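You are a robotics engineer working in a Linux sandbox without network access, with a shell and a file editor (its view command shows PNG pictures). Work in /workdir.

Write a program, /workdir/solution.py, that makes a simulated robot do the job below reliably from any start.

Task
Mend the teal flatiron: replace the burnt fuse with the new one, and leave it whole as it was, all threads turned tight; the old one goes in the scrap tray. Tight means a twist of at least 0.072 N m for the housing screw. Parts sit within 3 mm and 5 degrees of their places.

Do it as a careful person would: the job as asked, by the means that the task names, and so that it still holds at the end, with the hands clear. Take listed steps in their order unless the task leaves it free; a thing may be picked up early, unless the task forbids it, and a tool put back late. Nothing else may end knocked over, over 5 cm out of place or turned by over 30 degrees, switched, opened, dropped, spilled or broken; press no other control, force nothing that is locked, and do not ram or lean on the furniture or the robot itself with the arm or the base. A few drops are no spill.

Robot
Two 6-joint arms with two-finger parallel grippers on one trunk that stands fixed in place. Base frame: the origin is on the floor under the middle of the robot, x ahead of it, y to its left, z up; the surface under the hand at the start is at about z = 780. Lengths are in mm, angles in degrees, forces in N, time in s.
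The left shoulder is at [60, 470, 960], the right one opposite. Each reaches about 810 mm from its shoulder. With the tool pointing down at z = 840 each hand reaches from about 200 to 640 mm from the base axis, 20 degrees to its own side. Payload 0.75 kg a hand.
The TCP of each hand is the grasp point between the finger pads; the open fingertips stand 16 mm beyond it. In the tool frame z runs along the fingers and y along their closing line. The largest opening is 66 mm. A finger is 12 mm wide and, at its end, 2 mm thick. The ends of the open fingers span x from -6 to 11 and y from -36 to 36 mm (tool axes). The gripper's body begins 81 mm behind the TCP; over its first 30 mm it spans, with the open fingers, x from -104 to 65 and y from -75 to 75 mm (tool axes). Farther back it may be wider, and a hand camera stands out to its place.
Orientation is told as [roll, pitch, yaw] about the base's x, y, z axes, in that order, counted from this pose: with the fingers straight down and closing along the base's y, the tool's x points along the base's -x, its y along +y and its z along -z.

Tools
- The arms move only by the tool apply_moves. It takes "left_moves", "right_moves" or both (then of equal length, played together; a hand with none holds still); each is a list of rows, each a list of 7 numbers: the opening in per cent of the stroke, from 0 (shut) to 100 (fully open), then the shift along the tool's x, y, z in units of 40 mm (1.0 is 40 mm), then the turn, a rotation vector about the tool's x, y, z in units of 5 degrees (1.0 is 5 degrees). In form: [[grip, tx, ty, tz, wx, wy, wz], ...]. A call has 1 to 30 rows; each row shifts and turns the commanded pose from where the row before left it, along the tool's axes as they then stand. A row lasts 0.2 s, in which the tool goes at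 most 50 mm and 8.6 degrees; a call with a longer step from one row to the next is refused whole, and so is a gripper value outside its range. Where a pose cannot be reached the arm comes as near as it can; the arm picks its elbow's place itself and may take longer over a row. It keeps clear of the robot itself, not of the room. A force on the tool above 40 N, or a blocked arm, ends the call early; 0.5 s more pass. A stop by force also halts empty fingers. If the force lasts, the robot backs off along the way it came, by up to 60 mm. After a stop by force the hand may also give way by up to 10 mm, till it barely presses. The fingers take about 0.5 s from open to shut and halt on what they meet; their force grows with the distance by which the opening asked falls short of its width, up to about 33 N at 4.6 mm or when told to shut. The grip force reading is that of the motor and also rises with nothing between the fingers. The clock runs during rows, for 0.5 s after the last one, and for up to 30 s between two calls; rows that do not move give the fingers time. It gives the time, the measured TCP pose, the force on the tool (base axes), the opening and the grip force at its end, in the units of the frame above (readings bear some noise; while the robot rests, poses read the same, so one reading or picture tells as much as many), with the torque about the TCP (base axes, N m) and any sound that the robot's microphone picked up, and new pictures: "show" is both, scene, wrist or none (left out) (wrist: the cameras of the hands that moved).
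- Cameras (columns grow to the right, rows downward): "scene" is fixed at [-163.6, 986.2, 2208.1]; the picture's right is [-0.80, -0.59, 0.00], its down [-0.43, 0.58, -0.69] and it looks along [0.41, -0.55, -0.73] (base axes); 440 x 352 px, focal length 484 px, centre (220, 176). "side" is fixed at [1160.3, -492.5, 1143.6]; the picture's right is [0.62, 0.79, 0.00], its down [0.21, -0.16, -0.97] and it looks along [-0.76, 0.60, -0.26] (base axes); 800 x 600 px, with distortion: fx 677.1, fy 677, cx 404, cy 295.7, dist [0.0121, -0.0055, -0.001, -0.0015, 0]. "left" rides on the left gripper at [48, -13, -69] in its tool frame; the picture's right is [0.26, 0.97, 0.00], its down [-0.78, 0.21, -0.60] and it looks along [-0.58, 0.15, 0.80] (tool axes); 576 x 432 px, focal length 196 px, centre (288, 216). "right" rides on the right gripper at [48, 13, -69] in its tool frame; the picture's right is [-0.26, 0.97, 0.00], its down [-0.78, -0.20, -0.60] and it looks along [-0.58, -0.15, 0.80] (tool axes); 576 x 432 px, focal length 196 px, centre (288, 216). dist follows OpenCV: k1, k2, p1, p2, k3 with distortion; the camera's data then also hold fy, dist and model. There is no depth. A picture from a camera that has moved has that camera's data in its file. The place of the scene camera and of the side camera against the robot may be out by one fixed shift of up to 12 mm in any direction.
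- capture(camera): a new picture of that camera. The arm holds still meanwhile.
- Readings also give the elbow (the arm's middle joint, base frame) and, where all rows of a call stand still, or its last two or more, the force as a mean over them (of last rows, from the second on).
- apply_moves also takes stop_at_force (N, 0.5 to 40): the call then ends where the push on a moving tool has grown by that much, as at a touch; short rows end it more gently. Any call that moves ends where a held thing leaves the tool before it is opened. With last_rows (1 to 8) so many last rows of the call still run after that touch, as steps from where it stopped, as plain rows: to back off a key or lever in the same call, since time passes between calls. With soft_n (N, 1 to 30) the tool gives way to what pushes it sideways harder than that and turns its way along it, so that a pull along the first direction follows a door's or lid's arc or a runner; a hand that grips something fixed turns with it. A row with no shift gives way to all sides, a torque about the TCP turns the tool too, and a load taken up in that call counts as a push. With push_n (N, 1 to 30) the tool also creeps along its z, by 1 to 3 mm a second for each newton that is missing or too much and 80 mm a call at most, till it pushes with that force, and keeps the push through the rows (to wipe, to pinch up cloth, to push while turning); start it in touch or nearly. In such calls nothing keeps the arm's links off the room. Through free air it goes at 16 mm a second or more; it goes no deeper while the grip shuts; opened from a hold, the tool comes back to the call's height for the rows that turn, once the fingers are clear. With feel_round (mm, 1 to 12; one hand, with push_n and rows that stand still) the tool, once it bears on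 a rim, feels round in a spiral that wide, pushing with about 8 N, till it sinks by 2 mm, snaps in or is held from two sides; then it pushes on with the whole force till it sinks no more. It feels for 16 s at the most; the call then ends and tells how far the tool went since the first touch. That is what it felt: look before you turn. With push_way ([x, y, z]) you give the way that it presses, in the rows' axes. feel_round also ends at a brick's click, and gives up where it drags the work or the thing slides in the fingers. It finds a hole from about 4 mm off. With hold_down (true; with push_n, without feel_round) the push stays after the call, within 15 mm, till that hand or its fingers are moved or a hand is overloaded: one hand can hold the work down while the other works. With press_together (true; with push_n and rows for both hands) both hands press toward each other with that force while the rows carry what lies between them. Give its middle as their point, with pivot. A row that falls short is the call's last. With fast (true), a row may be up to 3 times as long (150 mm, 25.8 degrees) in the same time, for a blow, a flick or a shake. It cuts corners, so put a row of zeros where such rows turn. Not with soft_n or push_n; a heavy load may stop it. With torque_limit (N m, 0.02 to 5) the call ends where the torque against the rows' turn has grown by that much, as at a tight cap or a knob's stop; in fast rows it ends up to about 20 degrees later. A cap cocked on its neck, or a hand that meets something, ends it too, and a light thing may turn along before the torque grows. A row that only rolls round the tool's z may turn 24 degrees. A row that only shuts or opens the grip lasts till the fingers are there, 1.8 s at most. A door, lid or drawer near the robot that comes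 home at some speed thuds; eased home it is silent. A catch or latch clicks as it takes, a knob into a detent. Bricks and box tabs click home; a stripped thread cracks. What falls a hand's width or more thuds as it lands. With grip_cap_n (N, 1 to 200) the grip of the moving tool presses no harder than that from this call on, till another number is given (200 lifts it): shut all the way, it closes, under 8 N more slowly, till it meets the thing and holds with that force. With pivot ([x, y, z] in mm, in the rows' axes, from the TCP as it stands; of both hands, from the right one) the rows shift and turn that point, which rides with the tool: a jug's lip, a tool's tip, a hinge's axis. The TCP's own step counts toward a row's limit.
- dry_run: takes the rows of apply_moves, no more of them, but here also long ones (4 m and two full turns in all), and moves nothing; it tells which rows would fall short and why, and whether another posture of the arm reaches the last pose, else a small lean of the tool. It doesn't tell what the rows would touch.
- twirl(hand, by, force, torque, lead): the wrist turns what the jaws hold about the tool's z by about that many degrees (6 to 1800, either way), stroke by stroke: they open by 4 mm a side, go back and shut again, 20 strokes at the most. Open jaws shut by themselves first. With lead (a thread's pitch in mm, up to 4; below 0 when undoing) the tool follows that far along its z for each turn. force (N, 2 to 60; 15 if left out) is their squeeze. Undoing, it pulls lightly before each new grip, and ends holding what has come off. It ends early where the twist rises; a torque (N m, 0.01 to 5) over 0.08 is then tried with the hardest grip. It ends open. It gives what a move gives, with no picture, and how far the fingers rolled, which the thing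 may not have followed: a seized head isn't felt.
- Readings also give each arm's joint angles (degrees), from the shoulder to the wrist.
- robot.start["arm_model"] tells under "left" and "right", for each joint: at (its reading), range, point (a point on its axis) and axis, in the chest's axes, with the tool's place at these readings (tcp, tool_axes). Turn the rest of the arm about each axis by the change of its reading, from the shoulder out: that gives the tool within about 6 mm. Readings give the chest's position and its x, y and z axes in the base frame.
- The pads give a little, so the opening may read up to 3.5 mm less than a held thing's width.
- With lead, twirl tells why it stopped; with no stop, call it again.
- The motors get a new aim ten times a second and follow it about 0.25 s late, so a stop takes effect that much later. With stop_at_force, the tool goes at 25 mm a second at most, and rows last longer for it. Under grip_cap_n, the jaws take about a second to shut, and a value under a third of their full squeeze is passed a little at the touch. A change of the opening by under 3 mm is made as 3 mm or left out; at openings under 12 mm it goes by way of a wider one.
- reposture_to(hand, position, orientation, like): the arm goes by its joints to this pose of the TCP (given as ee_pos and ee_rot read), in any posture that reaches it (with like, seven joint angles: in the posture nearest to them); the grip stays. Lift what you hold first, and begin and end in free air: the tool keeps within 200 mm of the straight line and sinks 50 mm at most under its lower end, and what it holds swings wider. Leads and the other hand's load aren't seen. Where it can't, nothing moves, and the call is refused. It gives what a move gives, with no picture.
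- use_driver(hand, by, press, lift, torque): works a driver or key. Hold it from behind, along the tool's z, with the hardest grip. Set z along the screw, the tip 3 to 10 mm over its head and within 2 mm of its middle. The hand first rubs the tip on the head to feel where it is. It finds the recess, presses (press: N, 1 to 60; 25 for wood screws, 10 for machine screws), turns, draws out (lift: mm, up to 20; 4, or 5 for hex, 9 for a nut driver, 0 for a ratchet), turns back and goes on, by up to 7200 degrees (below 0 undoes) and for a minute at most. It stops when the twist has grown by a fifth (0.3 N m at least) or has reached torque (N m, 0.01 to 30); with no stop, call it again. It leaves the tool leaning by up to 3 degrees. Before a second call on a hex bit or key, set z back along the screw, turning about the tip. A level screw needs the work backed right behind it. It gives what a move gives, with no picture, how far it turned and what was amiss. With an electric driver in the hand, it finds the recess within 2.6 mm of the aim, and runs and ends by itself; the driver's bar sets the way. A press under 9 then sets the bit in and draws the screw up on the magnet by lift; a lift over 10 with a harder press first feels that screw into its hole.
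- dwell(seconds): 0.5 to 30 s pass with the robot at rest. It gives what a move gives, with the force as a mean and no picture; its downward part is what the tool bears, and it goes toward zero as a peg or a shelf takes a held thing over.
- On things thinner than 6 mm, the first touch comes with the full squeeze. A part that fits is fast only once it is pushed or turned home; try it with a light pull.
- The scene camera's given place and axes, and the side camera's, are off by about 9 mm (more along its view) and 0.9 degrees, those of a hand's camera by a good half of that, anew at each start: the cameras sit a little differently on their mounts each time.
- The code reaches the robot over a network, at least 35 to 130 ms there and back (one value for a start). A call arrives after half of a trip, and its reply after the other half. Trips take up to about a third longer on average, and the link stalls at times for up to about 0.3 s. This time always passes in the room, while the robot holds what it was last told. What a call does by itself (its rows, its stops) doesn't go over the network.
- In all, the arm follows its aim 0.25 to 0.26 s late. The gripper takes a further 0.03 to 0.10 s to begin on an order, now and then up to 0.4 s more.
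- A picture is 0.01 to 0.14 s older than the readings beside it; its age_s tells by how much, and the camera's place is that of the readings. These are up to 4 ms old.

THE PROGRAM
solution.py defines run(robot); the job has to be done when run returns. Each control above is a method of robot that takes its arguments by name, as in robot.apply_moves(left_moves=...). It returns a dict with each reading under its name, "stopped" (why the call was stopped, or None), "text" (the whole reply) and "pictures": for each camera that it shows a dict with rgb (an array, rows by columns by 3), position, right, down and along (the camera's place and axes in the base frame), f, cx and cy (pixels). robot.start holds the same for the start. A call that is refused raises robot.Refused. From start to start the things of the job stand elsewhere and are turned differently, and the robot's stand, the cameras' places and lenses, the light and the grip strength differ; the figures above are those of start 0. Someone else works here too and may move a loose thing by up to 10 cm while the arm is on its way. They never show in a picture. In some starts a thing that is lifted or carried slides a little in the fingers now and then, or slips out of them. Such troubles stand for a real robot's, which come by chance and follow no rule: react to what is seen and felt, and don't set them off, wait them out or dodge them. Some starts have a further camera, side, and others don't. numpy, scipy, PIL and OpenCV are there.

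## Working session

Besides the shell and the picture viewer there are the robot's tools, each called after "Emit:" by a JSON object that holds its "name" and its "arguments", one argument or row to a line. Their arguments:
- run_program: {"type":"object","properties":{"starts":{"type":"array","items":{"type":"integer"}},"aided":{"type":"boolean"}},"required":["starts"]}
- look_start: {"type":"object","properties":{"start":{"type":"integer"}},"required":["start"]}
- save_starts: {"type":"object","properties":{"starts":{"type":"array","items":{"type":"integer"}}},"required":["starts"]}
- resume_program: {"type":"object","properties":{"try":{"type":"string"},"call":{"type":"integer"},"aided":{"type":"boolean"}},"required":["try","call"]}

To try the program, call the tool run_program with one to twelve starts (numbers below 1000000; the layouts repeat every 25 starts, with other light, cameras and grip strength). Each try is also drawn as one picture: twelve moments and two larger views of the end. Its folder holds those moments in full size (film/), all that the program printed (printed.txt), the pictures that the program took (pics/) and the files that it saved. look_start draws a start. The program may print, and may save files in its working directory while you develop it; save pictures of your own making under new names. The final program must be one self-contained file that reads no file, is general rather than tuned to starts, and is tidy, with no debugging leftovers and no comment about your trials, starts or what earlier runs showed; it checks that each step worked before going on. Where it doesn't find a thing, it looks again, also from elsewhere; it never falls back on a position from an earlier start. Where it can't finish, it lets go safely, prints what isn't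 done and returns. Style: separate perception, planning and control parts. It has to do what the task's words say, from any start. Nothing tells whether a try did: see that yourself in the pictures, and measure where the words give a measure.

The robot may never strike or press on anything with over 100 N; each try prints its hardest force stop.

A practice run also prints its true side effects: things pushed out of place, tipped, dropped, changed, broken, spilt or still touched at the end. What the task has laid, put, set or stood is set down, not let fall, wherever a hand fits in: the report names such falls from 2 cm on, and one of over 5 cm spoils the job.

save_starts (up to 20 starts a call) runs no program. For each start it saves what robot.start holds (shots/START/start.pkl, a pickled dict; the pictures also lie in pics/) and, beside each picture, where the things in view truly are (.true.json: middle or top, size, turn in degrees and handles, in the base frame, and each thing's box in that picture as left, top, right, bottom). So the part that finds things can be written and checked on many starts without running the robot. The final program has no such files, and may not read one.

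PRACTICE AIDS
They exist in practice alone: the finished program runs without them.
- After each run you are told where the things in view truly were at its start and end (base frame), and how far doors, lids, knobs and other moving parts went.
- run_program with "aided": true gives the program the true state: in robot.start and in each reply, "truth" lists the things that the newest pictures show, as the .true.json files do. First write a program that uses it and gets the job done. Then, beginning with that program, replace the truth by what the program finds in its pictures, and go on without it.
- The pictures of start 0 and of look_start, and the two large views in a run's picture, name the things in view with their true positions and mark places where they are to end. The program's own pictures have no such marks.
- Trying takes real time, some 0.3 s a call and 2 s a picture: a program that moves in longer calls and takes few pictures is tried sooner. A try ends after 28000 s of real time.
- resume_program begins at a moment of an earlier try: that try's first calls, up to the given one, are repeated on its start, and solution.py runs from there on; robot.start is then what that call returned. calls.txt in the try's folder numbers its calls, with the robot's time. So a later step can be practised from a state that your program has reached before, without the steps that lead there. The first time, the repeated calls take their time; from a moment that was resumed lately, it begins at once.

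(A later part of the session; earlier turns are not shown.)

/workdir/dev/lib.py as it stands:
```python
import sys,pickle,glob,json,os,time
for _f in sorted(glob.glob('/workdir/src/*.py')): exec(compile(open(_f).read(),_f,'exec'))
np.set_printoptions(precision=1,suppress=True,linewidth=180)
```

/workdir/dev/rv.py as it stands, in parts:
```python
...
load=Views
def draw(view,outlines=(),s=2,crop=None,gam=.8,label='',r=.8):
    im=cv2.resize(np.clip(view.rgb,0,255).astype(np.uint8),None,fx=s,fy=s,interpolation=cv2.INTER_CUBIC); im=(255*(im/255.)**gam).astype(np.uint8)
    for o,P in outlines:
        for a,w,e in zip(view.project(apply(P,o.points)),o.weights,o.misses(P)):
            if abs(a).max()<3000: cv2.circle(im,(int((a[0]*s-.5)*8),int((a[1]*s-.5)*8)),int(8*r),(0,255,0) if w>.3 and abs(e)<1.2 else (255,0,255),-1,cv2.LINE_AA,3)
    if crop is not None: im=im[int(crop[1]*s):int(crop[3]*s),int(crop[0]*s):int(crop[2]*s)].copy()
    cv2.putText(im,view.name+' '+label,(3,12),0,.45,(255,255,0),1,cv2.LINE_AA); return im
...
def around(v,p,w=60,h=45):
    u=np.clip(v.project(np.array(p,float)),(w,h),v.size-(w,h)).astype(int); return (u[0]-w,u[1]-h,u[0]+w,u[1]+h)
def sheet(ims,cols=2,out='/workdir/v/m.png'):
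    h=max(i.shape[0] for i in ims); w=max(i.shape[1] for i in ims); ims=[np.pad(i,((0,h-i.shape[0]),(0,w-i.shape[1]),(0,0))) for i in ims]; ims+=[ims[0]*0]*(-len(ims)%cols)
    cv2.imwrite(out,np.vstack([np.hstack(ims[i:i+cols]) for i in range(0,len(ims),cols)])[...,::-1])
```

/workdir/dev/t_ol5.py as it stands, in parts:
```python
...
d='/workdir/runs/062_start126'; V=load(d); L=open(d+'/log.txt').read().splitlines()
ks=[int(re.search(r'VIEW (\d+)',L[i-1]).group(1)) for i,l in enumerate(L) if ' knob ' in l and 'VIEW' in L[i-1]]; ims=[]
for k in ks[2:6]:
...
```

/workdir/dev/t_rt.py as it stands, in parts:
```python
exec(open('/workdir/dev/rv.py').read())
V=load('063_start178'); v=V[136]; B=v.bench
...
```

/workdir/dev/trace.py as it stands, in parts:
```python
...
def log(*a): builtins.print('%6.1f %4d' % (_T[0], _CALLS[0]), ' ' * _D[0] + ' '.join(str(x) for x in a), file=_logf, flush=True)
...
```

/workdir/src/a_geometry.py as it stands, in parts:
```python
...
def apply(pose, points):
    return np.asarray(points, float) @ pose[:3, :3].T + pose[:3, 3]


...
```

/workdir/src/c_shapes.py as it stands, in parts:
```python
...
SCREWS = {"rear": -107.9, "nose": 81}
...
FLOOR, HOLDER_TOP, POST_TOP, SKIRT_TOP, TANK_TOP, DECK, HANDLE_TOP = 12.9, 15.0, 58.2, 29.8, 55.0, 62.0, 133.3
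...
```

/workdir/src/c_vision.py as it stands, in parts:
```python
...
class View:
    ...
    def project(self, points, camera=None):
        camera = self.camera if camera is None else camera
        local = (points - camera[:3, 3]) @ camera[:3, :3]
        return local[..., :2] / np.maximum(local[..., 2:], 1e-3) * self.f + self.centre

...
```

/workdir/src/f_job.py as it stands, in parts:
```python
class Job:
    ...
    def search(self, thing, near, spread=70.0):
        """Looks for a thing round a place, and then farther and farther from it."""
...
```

```bash
cd /workdir; for s in 175 192; do echo "--- $s"; grep -n -E ">stand_up|<cradle|<ready|<glide|<grip|CURE|head |resync" runs/063_start$s/log.txt | awk '/>stand_up/{p=1} p{print} /CURE/{p=0}' | cut -c1-190; done
```

```text
--- 175
834:1709.5  896  >stand_up stance(left nose lean 16 to 0 sw 22.5) [5.9 1.1 0. ]
835:1709.5  896   <cradle [448.4 122.2 867.4] y-20.0 t32.3 
839:1726.5  909   <ready [454.9 123.  868.2] e[ 0.6 -0.3  0.8  0.1  0.5 -0.4] F[0.1 0.6 4. ] tz -0.008 gap 18.4 
840:1745.1  925   <glide [447.  124.3 868.7] e[ 1.2  2.5  0.4  0.7 -0.1 -0.3] F[1.2 0.8 5. ] tz 0.019 gap 7.9 
841:1747.1  926   <grip [18.00,4] [447.1 124.5 868.7]  F[ 0.2 -0.1  0.3] tz 0.027 gap 18.0 
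845:1754.7  932  CURE nose leaning [5.9 1.1] tilt (857, 35) -> (856, 37)
851:1756.9  936  >stand_up stance(left nose lean 16 to 0 sw 22.5) [5.3 3.2 0. ]
852:1756.9  936   <cradle [440.5 121.4 867.3] y3.2 t38.2 
856:1779.8  949   <ready [446.7 125.1 867.7] e[ 0.9  0.5  0.4  0.2 -0.3 -0.2] F[-0.4 -0.6  8.7] tz 0.041 gap 17.3 
857:1788.0  955   <glide [437.4 119.9 869.8] e[-0.7 -0.   1.9  0.2  0.7 -0.1] F[-0.7  0.4  0.7] tz -0.013 gap 0.0 
858:1789.6  956   <grip [18.00,4] [437.2 120.7 869.1]  F[-1.   1.2  0.8] tz -0.007 gap 18.0 
862:1804.2  963  CURE nose leaning [5.3 3.2] tilt (856, 37) -> (857, 77)
--- 192
1271:2427.1 1478  >stand_up stance(left nose lean 16 to 0 sw 22.5) [-4.6 -5.2  0. ]
1272:2427.1 1478   <cradle [455.6 221.6 867.4] y-109.6 t32.0 
1276:2443.8 1492   <ready [451.7 216.5 868.1] e[ 0.7  0.   0.7  0.3  0.6 -0.2] F[-2.1  2.1  5.6] tz -0.005 gap 18.4 
1277:2461.8 1508   <glide [459.2 224.3 868.3] e[ 1.2 -0.1  0.1  0.1 -0.7  0.2] F[-1.7  1.1 -0.1] tz 0.011 gap 8.3 
1278:2463.7 1509   <grip [18.00,4] [459.1 224.1 868.1]  F[-1.9  0.9  0.5] tz 0.007 gap 18.4 
1282:2471.2 1515  CURE nose leaning [-4.6 -5.2] tilt (856, 50) -> (856, 26)
1288:2473.2 1519  >stand_up stance(left nose lean 16 to 0 sw 22.5) [-2.2  5.   0. ]
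1289:2473.2 1519   <cradle [458.5 218.2 865.7] y-70.8 t16.0 
1293:2486.1 1531   <ready [457.3 223.3 865.3] e[ 1.   0.1 -0.4 -0.3 -0.3  0.1] F[-0.2 -0.2  5.3] tz 0.015 gap 18.0 
1294:2493.1 1536   <glide [459.3 216.4 866.2] e[-0.1  0.2  0.8 -0.3 -0.  -0.4] F[-5.3  2.9  2.7] tz 0.014 gap 8.6 
1295:2495.1 1537   <grip [18.00,4] [460.1 217.1 866. ]  F[-0.3  0.3 -0.2] tz -0.025 gap 18.5 
1299:2500.6 1543  CURE nose leaning [-2.2  5. ] tilt (856, 26) -> (857, 77)
1305:2503.4 1547  >stand_up stance(left nose lean 16 to 0 sw 22.5) [-4.9  2.9  0. ]
1306:2503.4 1547   <cradle [469.4 219.4 867.1] y178.2 t36.1 
1310:2519.7 1559   <ready [464.9 223.4 867.3] e[ 0.4  1.1  0.2  0.5  0.5 -0.1] F[-2.5  1.6  4.7] tz -0.020 gap 17.6 
1313:2525.9 1565   <glide [471.4 217.6 870.2] e[-0.  -0.6  2.9 -0.4 -0.2  0.2] F[-5.6  1.1 -0.2] tz -0.004 gap 0.0 
1314:2527.9 1566   <grip [18.00,4] [471.3 217.5 870.2]  F[ 1.7 -0.5  0.1] tz -0.033 gap 18.0 
1318:2536.3 1572  CURE nose leaning [-4.9  2.9] tilt (857, 77) -> None
```

```bash
cd /workdir; sed -n 1,200p dev/e48.py | cut -c1-210 | grep -v "^    T = \|^def truth" | head -90; grep -h -E "CURE|RESULT|STIR|TRIAL" runs/062_*/log.txt | sed -E 's/^ *[0-9.]+ +[0-9]+ +//' | cut -c1-130 | head -90
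```

```text
# experiment: gates of the housing (needle watched, screws stirred), cure by pinching
_LIMIT = 3900
    T.sort(key=lambda t: (t['name'].split()[-1], t['centre'][1]))
    s = ' | '.join('%s %s t%s' % (t['name'].split()[-1][:4], [round(x) for x in t['centre']], t.get('tilt')) for t in T)
    if not quiet: log('TRUE', s)
    return T
def screws(J):
    return ' '.join('%.0f/%s' % (t['centre'][2], t.get('tilt')) for t in S), len(S) == 2 and all(t['centre'][2] < 856.2 and (t.get('tilt') or 0) < 21 for t in S)
def screw_truth(J, end):
    at = apply(J.iron.pose, (SCREWS[end], 0, DECK)); T = [t for t in truth(J, 'screw') if np.linalg.norm(np.array(t['centre'])[:2] - at[:2]) < 30 and t['centre'][2] > 845]
    return '%.0f/%s' % (T[0]['centre'][2], T[0].get('tilt')) if T else None
_su = Job.stand_up
def _su2(self, stance, leaning):
    t0 = screw_truth(self, stance.end); ahead = unit(self.at_screw(stance)[:3, 0] * (1, 1, 0))
    _su(self, stance, leaning); t1 = screw_truth(self, stance.end)
    log('CURE', stance.end, 'lean', stance.lean, 'along %.1f across %.1f' % (leaning @ ahead, np.cross(ahead, leaning)[2]), 'tilt', t0, '->', t1)
Job.stand_up = _su2
def _dir(r):
    a = _RNG.uniform(0, 6.283); return r * np.array([np.cos(a), np.sin(a), 0])
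def placed(J, part):
    v = VIEWS_[-1]; rest = Thing([s for s in J.iron.shapes if s not in part.shapes], J.iron.pose)
    s = Sighting([v], Thing(part.shapes, J.iron.pose), [rest, J.bench.board], (3, 3, 3, 2, 2, 2)); r = Sighting([v], rest, [Thing(part.shapes, J.iron.pose), J.bench.board], (3, 3, 0.5, .3, .3, 2))
    log('PLACED', part.name, offset(r.pose, s.pose), 'q %.2f %.2f n %d %d' % (s.quality, r.quality, s.count, r.count))
VIEWS_ = []; _v3 = Arm.view
def _view3(self):
    VIEWS_[:] = [_v3(self)]; return VIEWS_[0]
Arm.view = _view3
def cycle(J, trials, dirty):
    housing = J.parts['housing']; eye = np.eye(4); ngate, sgate = housing.gates
    if housing not in J.bench.loose: log('BEFORE', screws(J))
    J.pick(housing, J.any_grip(housing)); arm = J.grip.arm; truth(J, 'screw', 'teal housing', 'needle')
    for aside in ([_dir(5.0)] if trials else []) + list(spiral(8)):
        went = J.insert(housing, ngate, eye, aside); T = {t['name'].split()[-1]: t['centre'][2] for t in truth(J, 'needle', 'teal housing')}
        log('NEEDLE aside %.1f went %s' % (np.linalg.norm(aside), went), 'push', T.get('needle', 0) - T.get('housing', 0) + 33 if went else '')
        if went: break
    for k in range(trials + 3):
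        last = k >= trials; d = _dir(0 if last and not dirty else _RNG.choice([1.3, 2.0]) if dirty or k % 3 else 0)
        tool = shifted(J.take_aim(eye), d); focus = apply(inverse(J.grip.pose), sgate.point)
        if arm.pose[2, 3] - tool[2, 3] > sgate.height + 8: arm.line(raised(tool, sgate.height + 7), 4)
        arm.thread(raised(tool, sgate.height), focus, 0.25); bears = arm.sink(raised(tool, 2.8), step=2, focus=focus); a = screws(J)
        if last and dirty: tool = shifted(tool, -d); break
        tool = shifted(tool, -d); p = J.iron.pose; c = _CALLS[0]
        stirred = J.stir(raised(tool, 2.8), focus); tool = J.take_aim(eye); arm.settle(raised(tool, 2.8), 0.4, 0.8, 0.3, focus); b = screws(J)
        log('GATE aside %.1f' % np.linalg.norm(d), _s(bears), a, '->', b, stirred, 'iron moved', offset(p, J.iron.pose)[[0, 1, 5]], 'calls', _CALLS[0] - c)
        if last and b[1]: break
        if k < trials + 2:
            for h in (4.5, 6, 8, 10): arm.settle(raised(tool, h), 0.6, 1.0, tries=2)
            arm.line(raised(tool, sgate.height + 9), 4)
    arm.sink(tool, beyond=4.0, bearing=6, focus=focus); tool = arm.pose; J.leave_in_seat(); J.locate(J.iron, arm, tool, 46); placed(J, housing); log('SEATED', screws(J))
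_st48 = Job.steps
def _st48b(self):
    global _RNG
    _RNG = np.random.default_rng(self.n); J = self; S = _st48(self)
    def cure(end):
        t = screw_truth(J, end)
        if t is None or not t.startswith('855'):
            for _ in range(2):
                try: J.back_off(J.stand_over(end).arm, 25); break
                except Mishap: pass
            log('RESULT', end, t, '->', screw_truth(J, end))
    cy = lambda trials, dirty: [('c', lambda: (log('== cycle wall %.0f' % (time.time() - _W)), cycle(J, trials, dirty))), ('n', lambda: cure('nose')), ('r', lambda: cure('rear'))]
    return S[:5] + cy(5, False) + (cy(0, True) * 3 + cy(3, False)) * 10
Job.steps = _st48b
CURE nose lean 16 along 8.2 across -3.7 tilt 863/41 -> 855/0
RESULT nose 863/41 -> 855/0
RESULT rear 857/66 -> 857/66
CURE nose lean 16 along -4.4 across 5.0 tilt 856/47 -> 857/36
CURE nose lean 16 along -5.6 across -1.6 tilt 857/36 -> 856/47
CURE nose lean 16 along -5.0 across 5.0 tilt 856/47 -> 856/51
CURE nose lean 16 along -4.7 across -4.6 tilt 856/51 -> 857/41
CURE nose lean 16 along -5.9 across 2.6 tilt 857/41 -> 856/40
CURE nose lean 16 along -5.0 across -3.4 tilt 856/40 -> 857/44
CURE nose lean 16 along -5.3 across 3.8 tilt 857/44 -> 856/67
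CURE nose lean 16 along -6.8 across -3.5 tilt 856/67 -> 857/77
CURE nose lean 16 along -2.6 across 2.0 tilt 857/77 -> 857/79
RESULT nose 856/47 -> 857/79
RESULT rear 856/66 -> 856/66
RESULT nose 857/83 -> 857/83
RESULT rear 856/66 -> 856/66
RESULT nose 857/83 -> 857/83
RESULT rear 856/66 -> 856/66
CURE nose lean 16 along -4.3 across -4.8 tilt 856/51 -> 856/64
CURE nose lean 16 along -5.1 across 6.1 tilt 856/64 -> 855/31
CURE nose lean 16 along -2.5 across 3.9 tilt 855/31 -> 855/0
RESULT nose 856/51 -> 855/0
RESULT rear None -> 856/57
RESULT rear None -> 856/58
RESULT rear None -> 857/67
RESULT rear None -> 856/66
CURE nose lean 16 along 6.0 across 5.4 tilt 856/48 -> 856/63
CURE nose lean 16 along 6.5 across -5.7 tilt 856/63 -> 856/22
CURE nose lean 16 along 2.8 across -4.0 tilt 856/22 -> 855/0
RESULT nose 856/48 -> 855/0
RESULT rear None -> 856/63
CURE nose lean 16 along 5.8 across -4.9 tilt 856/55 -> 857/44
CURE nose lean 16 along 6.1 across 4.4 tilt 857/44 -> 857/39
CURE nose lean 16 along 6.1 across -2.9 tilt 857/39 -> 856/47
CURE nose lean 16 along 5.2 across 5.3 tilt 856/47 -> 857/42
CURE nose lean 16 along 6.1 across -3.5 tilt 857/42 -> 855/0
RESULT nose 856/55 -> 855/0
RESULT rear None -> 856/63
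CURE rear lean 16 along -5.5 across 4.9 tilt 856/64 -> 857/43
RESULT rear None -> 857/43
RESULT rear None -> 857/39
CURE nose lean 16 along 5.6 across -5.1 tilt 856/57 -> 857/39
CURE nose lean 16 along 6.8 across 2.1 tilt 857/39 -> 856/40
CURE nose lean 16 along 5.7 across -3.9 tilt 856/40 -> 857/38
CURE nose lean 16 along 6.5 across 1.8 tilt 857/38 -> 856/37
CURE nose lean 16 along 6.0 across -2.7 tilt 856/37 -> 857/39
CURE nose lean 16 along 6.5 across 2.4 tilt 857/39 -> 856/52
CURE nose lean 16 along 5.4 across -5.1 tilt 856/52 -> 857/38
CURE nose lean 16 along 6.4 across 1.5 tilt 857/38 -> 856/52
CURE nose lean 16 along 5.7 across -5.1 tilt 856/52 -> 857/39
CURE nose lean 16 along 6.5 across 2.4 tilt 857/39 -> 857/36
CURE nose lean 16 along 6.0 across -2.4 tilt 857/36 -> 856/47
CURE nose lean 16 along 5.7 across 5.4 tilt 856/47 -> 857/42
CURE nose lean 16 along 6.9 across -2.1 tilt 857/42 -> 857/47
CURE nose lean 16 along 6.5 across 4.2 tilt 857/47 -> 857/40
RESULT nose 856/57 -> 857/40
RESULT rear None -> 855/0
CURE nose lean 16 along 5.3 across -4.8 tilt 856/47 -> 857/35
CURE nose lean 16 along 6.1 across 0.6 tilt 857/35 -> 856/45
CURE nose lean 16 along 5.3 across -4.8 tilt 856/45 -> 857/39
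CURE nose lean 16 along 6.7 across 1.2 tilt 857/39 -> 857/38
CURE nose lean 16 along 6.3 across -2.7 tilt 857/38 -> 857/39
CURE nose lean 16 along 6.7 across 1.5 tilt 857/39 -> 856/50
CURE nose lean 16 along 5.1 across -5.1 tilt 856/50 -> 857/43
CURE nose lean 16 along 7.4 across 2.4 tilt 857/43 -> 857/45
CURE nose lean 16 along 6.3 across -3.9 tilt 857/45 -> 857/51
CURE nose lean 16 along 7.4 across 4.2 tilt 857/51 -> 856/40
CURE nose lean 16 along 5.7 across -3.6 tilt 856/40 -> 857/39
CURE nose lean 16 along 6.5 across 2.4 tilt 857/39 -> 856/44
CURE nose lean 16 along 6.0 across -3.9 tilt 856/44 -> 857/40
CURE nose lean 16 along 6.8 across 1.8 tilt 857/40 -> 856/49
RESULT nose 856/47 -> 856/49
RESULT rear None -> 856/50
CURE nose lean 16 along 5.7 across -4.8 tilt 856/54 -> 857/39
CURE nose lean 16 along 6.7 across 1.5 tilt 857/39 -> 857/45
CURE nose lean 16 along 6.6 across -3.0 tilt 857/45 -> 857/41
CURE nose lean 16 along 6.8 across 2.7 tilt 857/41 -> 856/55
CURE nose lean 16 along 5.9 across -5.1 tilt 856/55 -> 856/51
CURE nose lean 16 along 6.0 across -4.1 tilt 856/51 -> 857/73
CURE nose lean 16 along 6.8 across 7.9 tilt 857/73 -> 857/77
CURE nose lean 16 along 4.3 across 2.6 tilt 857/77 -> 857/77
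CURE nose lean 16 along 4.3 across 2.0 tilt 857/77 -> 857/76
CURE nose lean 16 along 8.7 across -5.3 tilt 857/76 -> 857/83
RESULT nose 856/54 -> 857/83
CURE rear lean 16 along -4.9 across 4.3 tilt 856/49 -> 857/21
CURE rear lean 16 along -4.3 across -0.7 tilt 857/21 -> 855/0
RESULT rear None -> 855/0
RESULT nose 857/82 -> 857/82
CURE rear lean 16 along 3.5 across 1.3 tilt 855/25 -> 855/32
CURE rear lean 16 along 4.1 across -3.6 tilt 855/32 -> 855/24
```

```bash
cd /workdir; grep -h -E "GATE" runs/062_*/log.txt | sed -E 's/^ *[0-9.]+ +[0-9]+ +//; s/iron moved.*//' | cut -c1-110 | sort | awk '{print}' | head -100; grep -n "def stir" -A22 runs/062_start133/solution.py
```

```text
GATE aside 0.0 [-0.03,False] ('862/50 860/1', False) -> ('861/49 860/1', False) True 
GATE aside 0.0 [-0.06,False] ('859/48 859/43', False) -> ('859/48 858/48', False) True 
GATE aside 0.0 [-0.15,False] ('855/0 861/44', False) -> ('855/0 861/64', False) True 
GATE aside 0.0 [-0.16,False] ('858/56 859/45', False) -> ('858/60 857/43', False) True 
GATE aside 0.0 [-0.20,False] ('856/29', False) -> ('855/0', False) True 
GATE aside 0.0 [-0.23,False] ('855/0 856/1', True) -> ('855/0 855/0', True) True 
GATE aside 0.0 [-0.25,False] ('855/0 861/66', False) -> ('855/0 862/65', False) True 
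GATE aside 0.0 [-0.28,False] ('858/50 855/0', False) -> ('858/50 855/0', False) True 
GATE aside 0.0 [-0.28,False] ('860/84 855/0', False) -> ('858/83 855/0', False) True 
GATE aside 0.0 [-0.29,False] ('860/39', False) -> ('860/43', False) True 
GATE aside 0.0 [-0.32,False] ('857/30 855/0', False) -> ('855/0 855/0', True) True 
GATE aside 0.0 [-0.35,False] ('857/35 858/64', False) -> ('855/0 860/62', False) True 
GATE aside 0.0 [-0.42,False] ('858/53', False) -> ('858/56', False) True 
GATE aside 0.0 [-0.56,False] ('859/82 855/0', False) -> ('859/83 855/0', False) True 
GATE aside 0.0 [-0.64,False] ('856/46 859/49', False) -> ('857/48 858/49', False) True 
GATE aside 0.0 [-0.75,False] ('858/76 855/0', False) -> ('859/76 855/0', False) True 
GATE aside 0.0 [-0.76,False] ('858/1 860/1', False) -> ('858/1 860/1', False) True 
GATE aside 0.0 [-0.82,False] ('857/67 860/82', False) -> ('859/66 859/83', False) True 
GATE aside 0.0 [-0.83,False] ('855/0', False) -> ('855/0', False) True 
GATE aside 0.0 [-0.97,False] ('857/67 859/83', False) -> ('857/67 860/83', False) True 
GATE aside 0.0 [-0.98,False] ('855/0 855/0', True) -> ('855/0 855/0', True) True 
GATE aside 0.0 [-0.98,False] ('857/48 858/49', False) -> ('859/47 860/47', False) True 
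GATE aside 0.0 [-1.02,False] ('856/42', False) -> ('860/44', False) True 
GATE aside 0.0 [-1.04,False] ('858/67 855/0', False) -> ('859/66 855/0', False) True 
GATE aside 0.0 [-1.12,False] ('857/43 860/81', False) -> ('858/46 860/81', False) True 
GATE aside 0.0 [-1.13,False] ('859/77 855/0', False) -> ('859/76 855/0', False) True 
GATE aside 0.0 [-1.17,False] ('858/76 855/0', False) -> ('860/76 855/0', False) True 
GATE aside 0.0 [-1.30,False] ('856/45', False) -> ('860/49', False) True 
GATE aside 0.0 [-1.30,False] ('858/67 855/0', False) -> ('859/66 855/0', False) True 
GATE aside 0.0 [-1.33,False] ('857/49', False) -> ('860/48', False) True 
GATE aside 0.0 [-1.34,False] ('857/63 858/44', False) -> ('863/63 863/49', False) True 
GATE aside 0.0 [-1.36,False] ('857/67 855/0', False) -> ('858/67 855/0', False) True 
GATE aside 0.0 [-1.46,False] ('856/44', False) -> ('859/45', False) True 
GATE aside 0.0 [-1.49,False] ('859/48 857/63', False) -> ('863/49 863/62', False) True 
GATE aside 0.0 [-1.52,False] ('857/56', False) -> ('860/56', False) True 
GATE aside 0.0 [-1.55,False] ('857/67 857/32', False) -> ('858/66 855/0', False) True 
GATE aside 0.0 [-1.58,False] ('855/0 855/0', True) -> ('855/0 855/0', True) True 
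GATE aside 0.0 [-1.58,False] ('855/0', False) -> ('855/0', False) True 
GATE aside 0.0 [-1.68,False] ('857/43 857/82', False) -> ('858/44 858/82', False) True 
GATE aside 0.0 [-1.70,False] ('857/42', False) -> ('858/48', False) True 
GATE aside 0.0 [-1.71,False] ('857/55', False) -> ('859/57', False) True 
GATE aside 0.0 [-1.73,False] ('856/46', False) -> ('858/49', False) True 
GATE aside 0.0 [-1.75,False] ('857/49 855/0', False) -> ('859/49 855/0', False) True 
GATE aside 0.0 [-1.83,False] ('855/0 855/0', True) -> ('855/0 855/0', True) True 
GATE aside 0.0 [-1.83,False] ('855/0 855/0', True) -> ('855/0 855/0', True) True 
GATE aside 0.0 [-1.86,False] ('855/0', False) -> ('855/0', False) True 
GATE aside 0.0 [-1.88,False] ('855/0', False) -> ('855/0', False) True 
GATE aside 0.0 [-1.91,False] ('857/47', False) -> ('859/46', False) True 
GATE aside 0.0 [-1.93,False] ('855/0 856/41', False) -> ('855/0 860/46', False) True 
GATE aside 0.0 [-1.97,False] ('857/46 856/34', False) -> ('858/49 855/0', False) True 
GATE aside 0.0 [-2.08,False] ('857/47 856/47', False) -> ('860/47 860/49', False) True 
GATE aside 0.0 [-2.12,False] ('856/47 856/46', False) -> ('859/48 857/46', False) True 
GATE aside 0.0 [-2.15,False] ('856/49 857/51', False) -> ('858/51 858/49', False) True 
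GATE aside 0.0 [-2.22,False] ('859/50 860/33', False) -> ('861/50 860/2', False) True 
GATE aside 0.0 [-2.28,False] ('857/62 857/46', False) -> ('863/63 863/49', False) True 
GATE aside 0.0 [-2.32,False] ('855/0 856/48', False) -> ('855/0 860/47', False) True 
GATE aside 0.0 [-2.44,False] ('857/55', False) -> ('861/57', False) True 
GATE aside 0.0 [-2.56,False] ('856/46 858/57', False) -> ('863/49 857/64', False) True 
GATE aside 0.0 [-2.68,False] ('856/49 856/35', False) -> ('860/45 855/0', False) True 
GATE aside 0.0 [-2.76,False] ('856/52 855/0', False) -> ('859/51 855/0', False) True 
GATE aside 0.0 [-2.82,False] ('857/46 856/55', False) -> ('862/44 863/56', False) True 
GATE aside 0.0 [0.03,False] ('855/0', False) -> ('855/0', False) True 
GATE aside 0.0 [0.10,False] ('859/76 855/0', False) -> ('859/76 855/0', False) True 
GATE aside 0.0 [0.19,False] ('855/0 858/25', False) -> ('855/0 855/0', True) True 
GATE aside 0.0 [0.39,False] ('855/0 861/49', False) -> ('855/0 858/50', False) True 
GATE aside 0.0 [0.44,False] ('855/0 861/45', False) -> ('855/0 857/45', False) True 
GATE aside 0.0 [0.45,False] ('858/31 860/82', False) -> ('855/0 858/83', False) True 
GATE aside 0.0 [0.50,False] ('855/0 861/49', False) -> ('855/0 861/49', False) True 
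GATE aside 0.0 [0.50,False] ('863/50 860/1', False) -> ('861/50 860/1', False) True 
GATE aside 0.0 [0.66,False] ('855/0 855/0', True) -> ('855/0 855/0', True) True 
GATE aside 0.0 [0.69,False] ('859/67 862/82', False) -> ('861/67 863/82', False) True 
GATE aside 0.0 [0.94,False] ('855/0 856/2', True) -> ('855/0 855/0', True) True 
GATE aside 0.0 [11.57,True] ('858/1 871/4', False) -> ('856/37 859/2', False) False 
GATE aside 0.0 [2.66,True] ('857/0 858/8', False) -> ('857/0 858/9', False) False 
GATE aside 0.0 [2.82,True] ('857/0 858/13', False) -> ('857/0 858/12', False) False 
GATE aside 0.0 [2.96,True] ('857/0 857/0', False) -> ('857/0 857/0', False) False 
GATE aside 0.0 [3.39,True] ('858/0', False) -> ('858/0', False) False 
GATE aside 0.0 [3.80,True] ('858/0 863/82', False) -> ('858/0 863/82', False) False 
GATE aside 0.0 [5.48,True] ('857/2 863/2', False) -> ('857/1 861/1', False) False 
GATE aside 0.0 [8.73,True] ('855/0 873/6', False) -> ('855/0 871/6', False) False 
GATE aside 1.3 [-0.25,False] ('862/51 860/1', False) -> ('860/49 860/1', False) True 
GATE aside 1.3 [-0.33,False] ('859/48 859/48', False) -> ('860/46 857/54', False) True 
GATE aside 1.3 [-0.40,False] ('857/50 858/38', False) -> ('858/49 855/0', False) True 
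GATE aside 1.3 [-0.69,False] ('857/48 858/45', False) -> ('858/47 857/50', False) True 
GATE aside 1.3 [-0.74,False] ('859/77 855/0', False) -> ('858/76 855/0', False) True 
GATE aside 1.3 [-0.87,False] ('857/25 858/31', False) -> ('858/50 855/0', False) True 
GATE aside 1.3 [-0.99,False] ('855/0 858/47', False) -> ('855/0 857/50', False) True 
GATE aside 1.3 [-1.03,False] ('856/42', False) -> ('858/51', False) True 
GATE aside 1.3 [-1.06,False] ('857/48 859/45', False) -> ('859/49 858/52', False) True 
GATE aside 1.3 [-1.49,False] ('855/0', False) -> ('855/0', False) True 
GATE aside 1.3 [-1.58,False] ('855/0 855/0', True) -> ('855/0 855/0', True) True 
GATE aside 1.3 [-1.59,False] ('855/0 855/0', True) -> ('855/0 855/0', True) True 
GATE aside 1.3 [-1.65,False] ('857/51 858/47', False) -> ('863/53 863/48', False) True 
GATE aside 1.3 [-1.66,False] ('855/0 855/0', True) -> ('855/0 855/0', True) True 
GATE aside 1.3 [-1.91,False] ('857/37 855/0', False) -> ('859/47 855/0', False) True 
GATE aside 1.3 [-2.15,False] ('856/42', False) -> ('858/41', False) True 
GATE aside 1.3 [-2.29,False] ('855/0 855/0', True) -> ('855/0 855/0', True) True 
GATE aside 1.3 [-2.52,False] ('857/33 856/32', False) -> ('859/48 860/47', False) True 
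GATE aside 1.3 [0.13,False] ('855/0 861/49', False) -> ('855/0 859/49', False) True 
GATE aside 1.3 [0.26,False] ('860/84 855/0', False) -> ('860/83 855/0', False) True 
2069:    def stir(self, tool, focus):
2070-        """Circles with the housing just over its seat, which draws a screw off its post's rim and into the post.
2071-
2072-        Returns whether the housing got so far down.
2073-        """
2074-        arm = self.grip.arm
2075-        if arm.sink(tool, step=2, focus=focus)[1]:
2076-            return False
2077-        for angle, radius in enumerate(np.linspace(3.0, 1.8, 12)):
2078-            arm.settle(shifted(tool, radius * np.array([np.cos(angle), np.sin(angle), 0])), 0.6, 0.8, 0.4, focus, 2)
2079-        return True
2080-
2081-    def onlooker(self):
2082-        """Brings the free hand to where it sees the needle in the held housing. Returns its arm, or None."""
2083-        other = next(arm for arm in self.arms if arm is not self.grip.arm)
2084-        if other not in self.at_work:
2085-            pose = self.planner.side_view(other, self.held, self.grip)
2086-            if pose is None or self.planner.route(other, pose) is None:
2087-                return None
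2088-            self.at_work.append(other)
2089-            self.travel(other, pose)
2090-        return other
2091-
```

```bash
cd /workdir; for s in 183 177 187 191; do echo "--- $s"; grep -n -E ">stand_up|<cradle|<ready|<glide|<grip|CURE|head |resync" runs/063_start$s/log.txt | awk '/>stand_up/{p=1} p{print} /CURE/{p=0}' | grep -v "<grip" | cut -c1-170 | sed -E 's/^[0-9]+: *[0-9.]+ +//'; done
```

```text
--- 183
654  >stand_up stance(right rear lean 36 to 160 sw 15.6) [ 6.5 -0.7  0. ]
654   <cradle [492.6  24.2 865.9] y8.8 t34.0 
666   <ready [500.2  24.  866.6] e[ 1.1  0.5  0.7 -0.3 -0.   0. ] F[0.9 0.6 5.5] tz 0.032 gap 17.7 
678   <glide [489.2  25.2 865.1] e[-0.2  0.7 -1.5 -0.7  0.8  0. ] F[-0.4 -2.   0.4] tz 0.006 gap 9.2 
686  CURE rear leaning [ 6.5 -0.7] tilt (857, 36) -> (855, 24)
690  >stand_up stance(right rear lean 36 to 160 sw 15.6) [-4.6  0.5  0. ]
690   <cradle [496.2  19.3 865.2] y122.2 t42.1 
701   <ready [492.3  20.2 866. ] e[ 0.7  0.4  0.8 -0.2  0.4 -0. ] F[1.3 0.4 6.1] tz 0.005 gap 18.0 
705   <glide [497.9  18.8 866.5] e[ 0.3 -0.4  0.5  0.3 -0.7  0.1] F[-1.7 -1.   2.3] tz -0.016 gap 0.0 
712  CURE rear leaning [-4.6  0.5] tilt (855, 24) -> (855, 30)
716  >stand_up stance(right rear lean 36 to 160 sw 15.6) [-2.5  4.4  0. ]
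716   <cradle [492.4  23.9 866. ] y89.3 t33.9 
726   <ready [490.3  28.8 866.7] e[ 0.4  0.5  0.7 -0.5  0.6 -0.1] F[-1.4  0.2  4.2] tz 0.007 gap 18.0 
738   <glide [494.1  22.5 864.8] e[ 0.8  0.1 -1.9 -0.5 -0.  -0. ] F[-0.6  4.8  6.5] tz 0.009 gap 8.8 
745  CURE rear leaning [-2.5  4.4] tilt (855, 30) -> (855, 24)
749  >stand_up stance(right rear lean 36 to 160 sw 15.6) [1.7 4.1 0. ]
749   <cradle [496.6  22.  861.6] y78.7 t40.2 
757   <ready [498.2  26.3 861.7] e[-0.1  0.3  0.1  0.   0.   0.2] F[-1.4 -2.4  3.8] tz -0.020 gap 17.3 
762   <glide [496.1  21.3 862.1] e[-0.1  0.4  0.4 -0.1  0.  -0.3] F[1.6 1.7 1.6] tz -0.019 gap 8.8 
769  CURE rear leaning [1.7 4.1] tilt (855, 24) -> (855, 0)
812  >stand_up stance(left nose lean 16 to 0 sw 22.5) [-5.5 -5.5  0. ]
812   <cradle [497.9 234.  866.2] y-112.9 t40.0 
832   <ready [492.7 228.2 866.6] e[ 0.3 -0.2  0.4 -0.1 -0.1 -0. ] F[-1.   0.2  3.5] tz 0.023 gap 18.0 
841   <glide [501.4 237.4 866.8] e[ 0.3  0.3  0.2 -0.3 -0.1  0.1] F[-3.4  0.8  0.8] tz -0.056 gap 0.0 
848  CURE nose leaning [-5.5 -5.5] tilt (856, 63) -> (856, 67)
852  >stand_up stance(left nose lean 16 to 0 sw 22.5) [-2.8 -8.2  0. ]
852   <cradle [495.7 230.9 866.5] y-90.8 t34.0 
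867   <ready [493.3 222.7 866.6] e[0.4 0.  0.1 0.2 0.3 0.1] F[-2.3  1.7  4. ] tz 0.010 gap 17.7 
875   <glide [496.6 235.5 865.6] e[-0.5  0.4 -1.   0.4  1.2  0.5] F[ 1.5 -1.1 -2.2] tz -0.003 gap 0.0 
882  CURE nose leaning [-2.8 -8.2] tilt (856, 67) -> (857, 65)
886  >stand_up stance(left nose lean 16 to 0 sw 22.5) [ 2.6 -8.5  0. ]
886   <cradle [506.4 230.  866.6] y-91.0 t30.1 
898   <ready [509.2 222.1 866.2] e[ 0.2  0.7 -0.4  0.2  0.4 -0.2] F[-1.7  2.   4.9] tz 0.001 gap 17.7 
907   <glide [505.  234.4 866.2] e[-0.1  0.1 -0.2  0.6  1.  -0.1] F[-2.7 -0.4  0.4] tz 0.008 gap 0.0 
914  CURE nose leaning [ 2.6 -8.5] tilt (857, 65) -> (856, 66)
918  >stand_up stance(left nose lean 16 to 0 sw 22.5) [-0.4 -8.5  0. ]
918   <cradle [500.4 228.1 865.7] y-93.1 t16.0 
930   <ready [500.5 219.3 864.8] e[ 0.5 -0.3 -0.9 -0.1  0.3 -0.1] F[-1.9  0.7  3.8] tz 0.001 gap 18.0 
940   <glide [500.8 233.2 865.7] e[ 0.2  0.6  0.6  1.  -0.1  0.4] F[ 3.7 -2.1  0. ] tz -0.018 gap 8.2 
947  CURE nose leaning [-0.4 -8.5] tilt (856, 66) -> (857, 83)
--- 177
1360  >stand_up stance(right rear lean 16 to 180 sw 22.5) [-4.9 -5.2  0. ]
1360   <cradle [ 353.5 -128.6  867.9] y72.5 t15.8 
1373   <ready [ 348.1 -134.   867.4] e[-0.5 -0.2 -0.6 -0.2  0.2  0. ] F[1.1 0.6 3.3] tz 0.029 gap 17.8 
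1389   <glide [ 355.9 -125.2  866.7] e[-0.2  0.6 -0.7 -0.   0.1 -0.1] F[-9.1  0.1  5. ] tz 0.043 gap 8.8 
1396  CURE rear leaning [-4.9 -5.2] tilt (856, 64) -> (855, 0)
--- 187
288  >stand_up stance(left nose lean 16 to 0 sw 22.5) [ 2.9 -1.6  0. ]
288   <cradle [413.8 220.9 867.4] y-63.8 t20.1 
299   <ready [417.7 219.  867.6] e[ 1.  -0.3  0.2  0.   0.5 -0.2] F[0.3 0.8 4. ] tz 0.013 gap 18.1 
305   <glide [413.1 221.5 867.2] e[ 0.1  0.2 -0.2  0.3 -0.  -0.1] F[ 3.3 -0.4  0.5] tz -0.007 gap 9.0 
312  CURE nose leaning [ 2.9 -1.6] tilt (855, 18) -> (855, 0)
--- 191
266  >stand_up stance(left nose lean 16 to 0 sw 22.5) [4.7 6.8 0. ]
266   <cradle [413.9 165.3 868.5] y-108.4 t18.0 
277   <ready [419.2 172.  867.6] e[ 0.7 -0.1 -0.9  0.5  0.6  0.1] F[1.1 1.  4.8] tz -0.040 gap 18.1 
291   <glide [412.  162.2 867.6] e[ 0.7  0.6  0.   0.5  0.9 -0.2] F[0.9 4.8 5.1] tz 0.021 gap 8.1 
298  CURE nose leaning [4.7 6.8] tilt (857, 67) -> (855, 0)
```

```bash
cd /workdir; cat > dev/tmp.py <<'E'
exec(open('/workdir/dev/rv.py').read())
import re
ims=[]
for s in (183,175,192,177,191,187):
    V=load('063_start%d'%s); L=open(V.dir+'/log.txt').read().splitlines(); last=None
    for l in L:
        m=re.search(r'VIEW (\d+)',l)
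        if m: last=int(m.group(1))
        m=re.search(r'CURE (\w+) leaning (.*) tilt (.*)',l)
        if m:
            v=V[last]; p=apply(v.bench.iron.pose,(SCREWS[m.group(1)],0,DECK))
            im=draw(v,s=4,crop=around(v,p+(0,0,3),32,32),gam=.7)
            o=np.array(around(v,p+(0,0,3),32,32)[:2])
            for a in apply(v.bench.iron.pose,np.array([(SCREWS[m.group(1)]+x,y,DECK) for x in (-3.15,3.15) for y in (-3.15,3.15)])):
                cv2.circle(im,tuple(((v.project(a)-o)*4).astype(int).tolist()),2,(255,0,255),-1)
            cv2.putText(im,m.group(3),(3,245),0,.5,(255,255,0),1); cv2.putText(im,m.group(1)+m.group(2),(3,225),0,.5,(255,255,0),1); ims.append(im)
sheet(ims,6)
E
python3 dev/tmp.py
```

```text
(no output)
```

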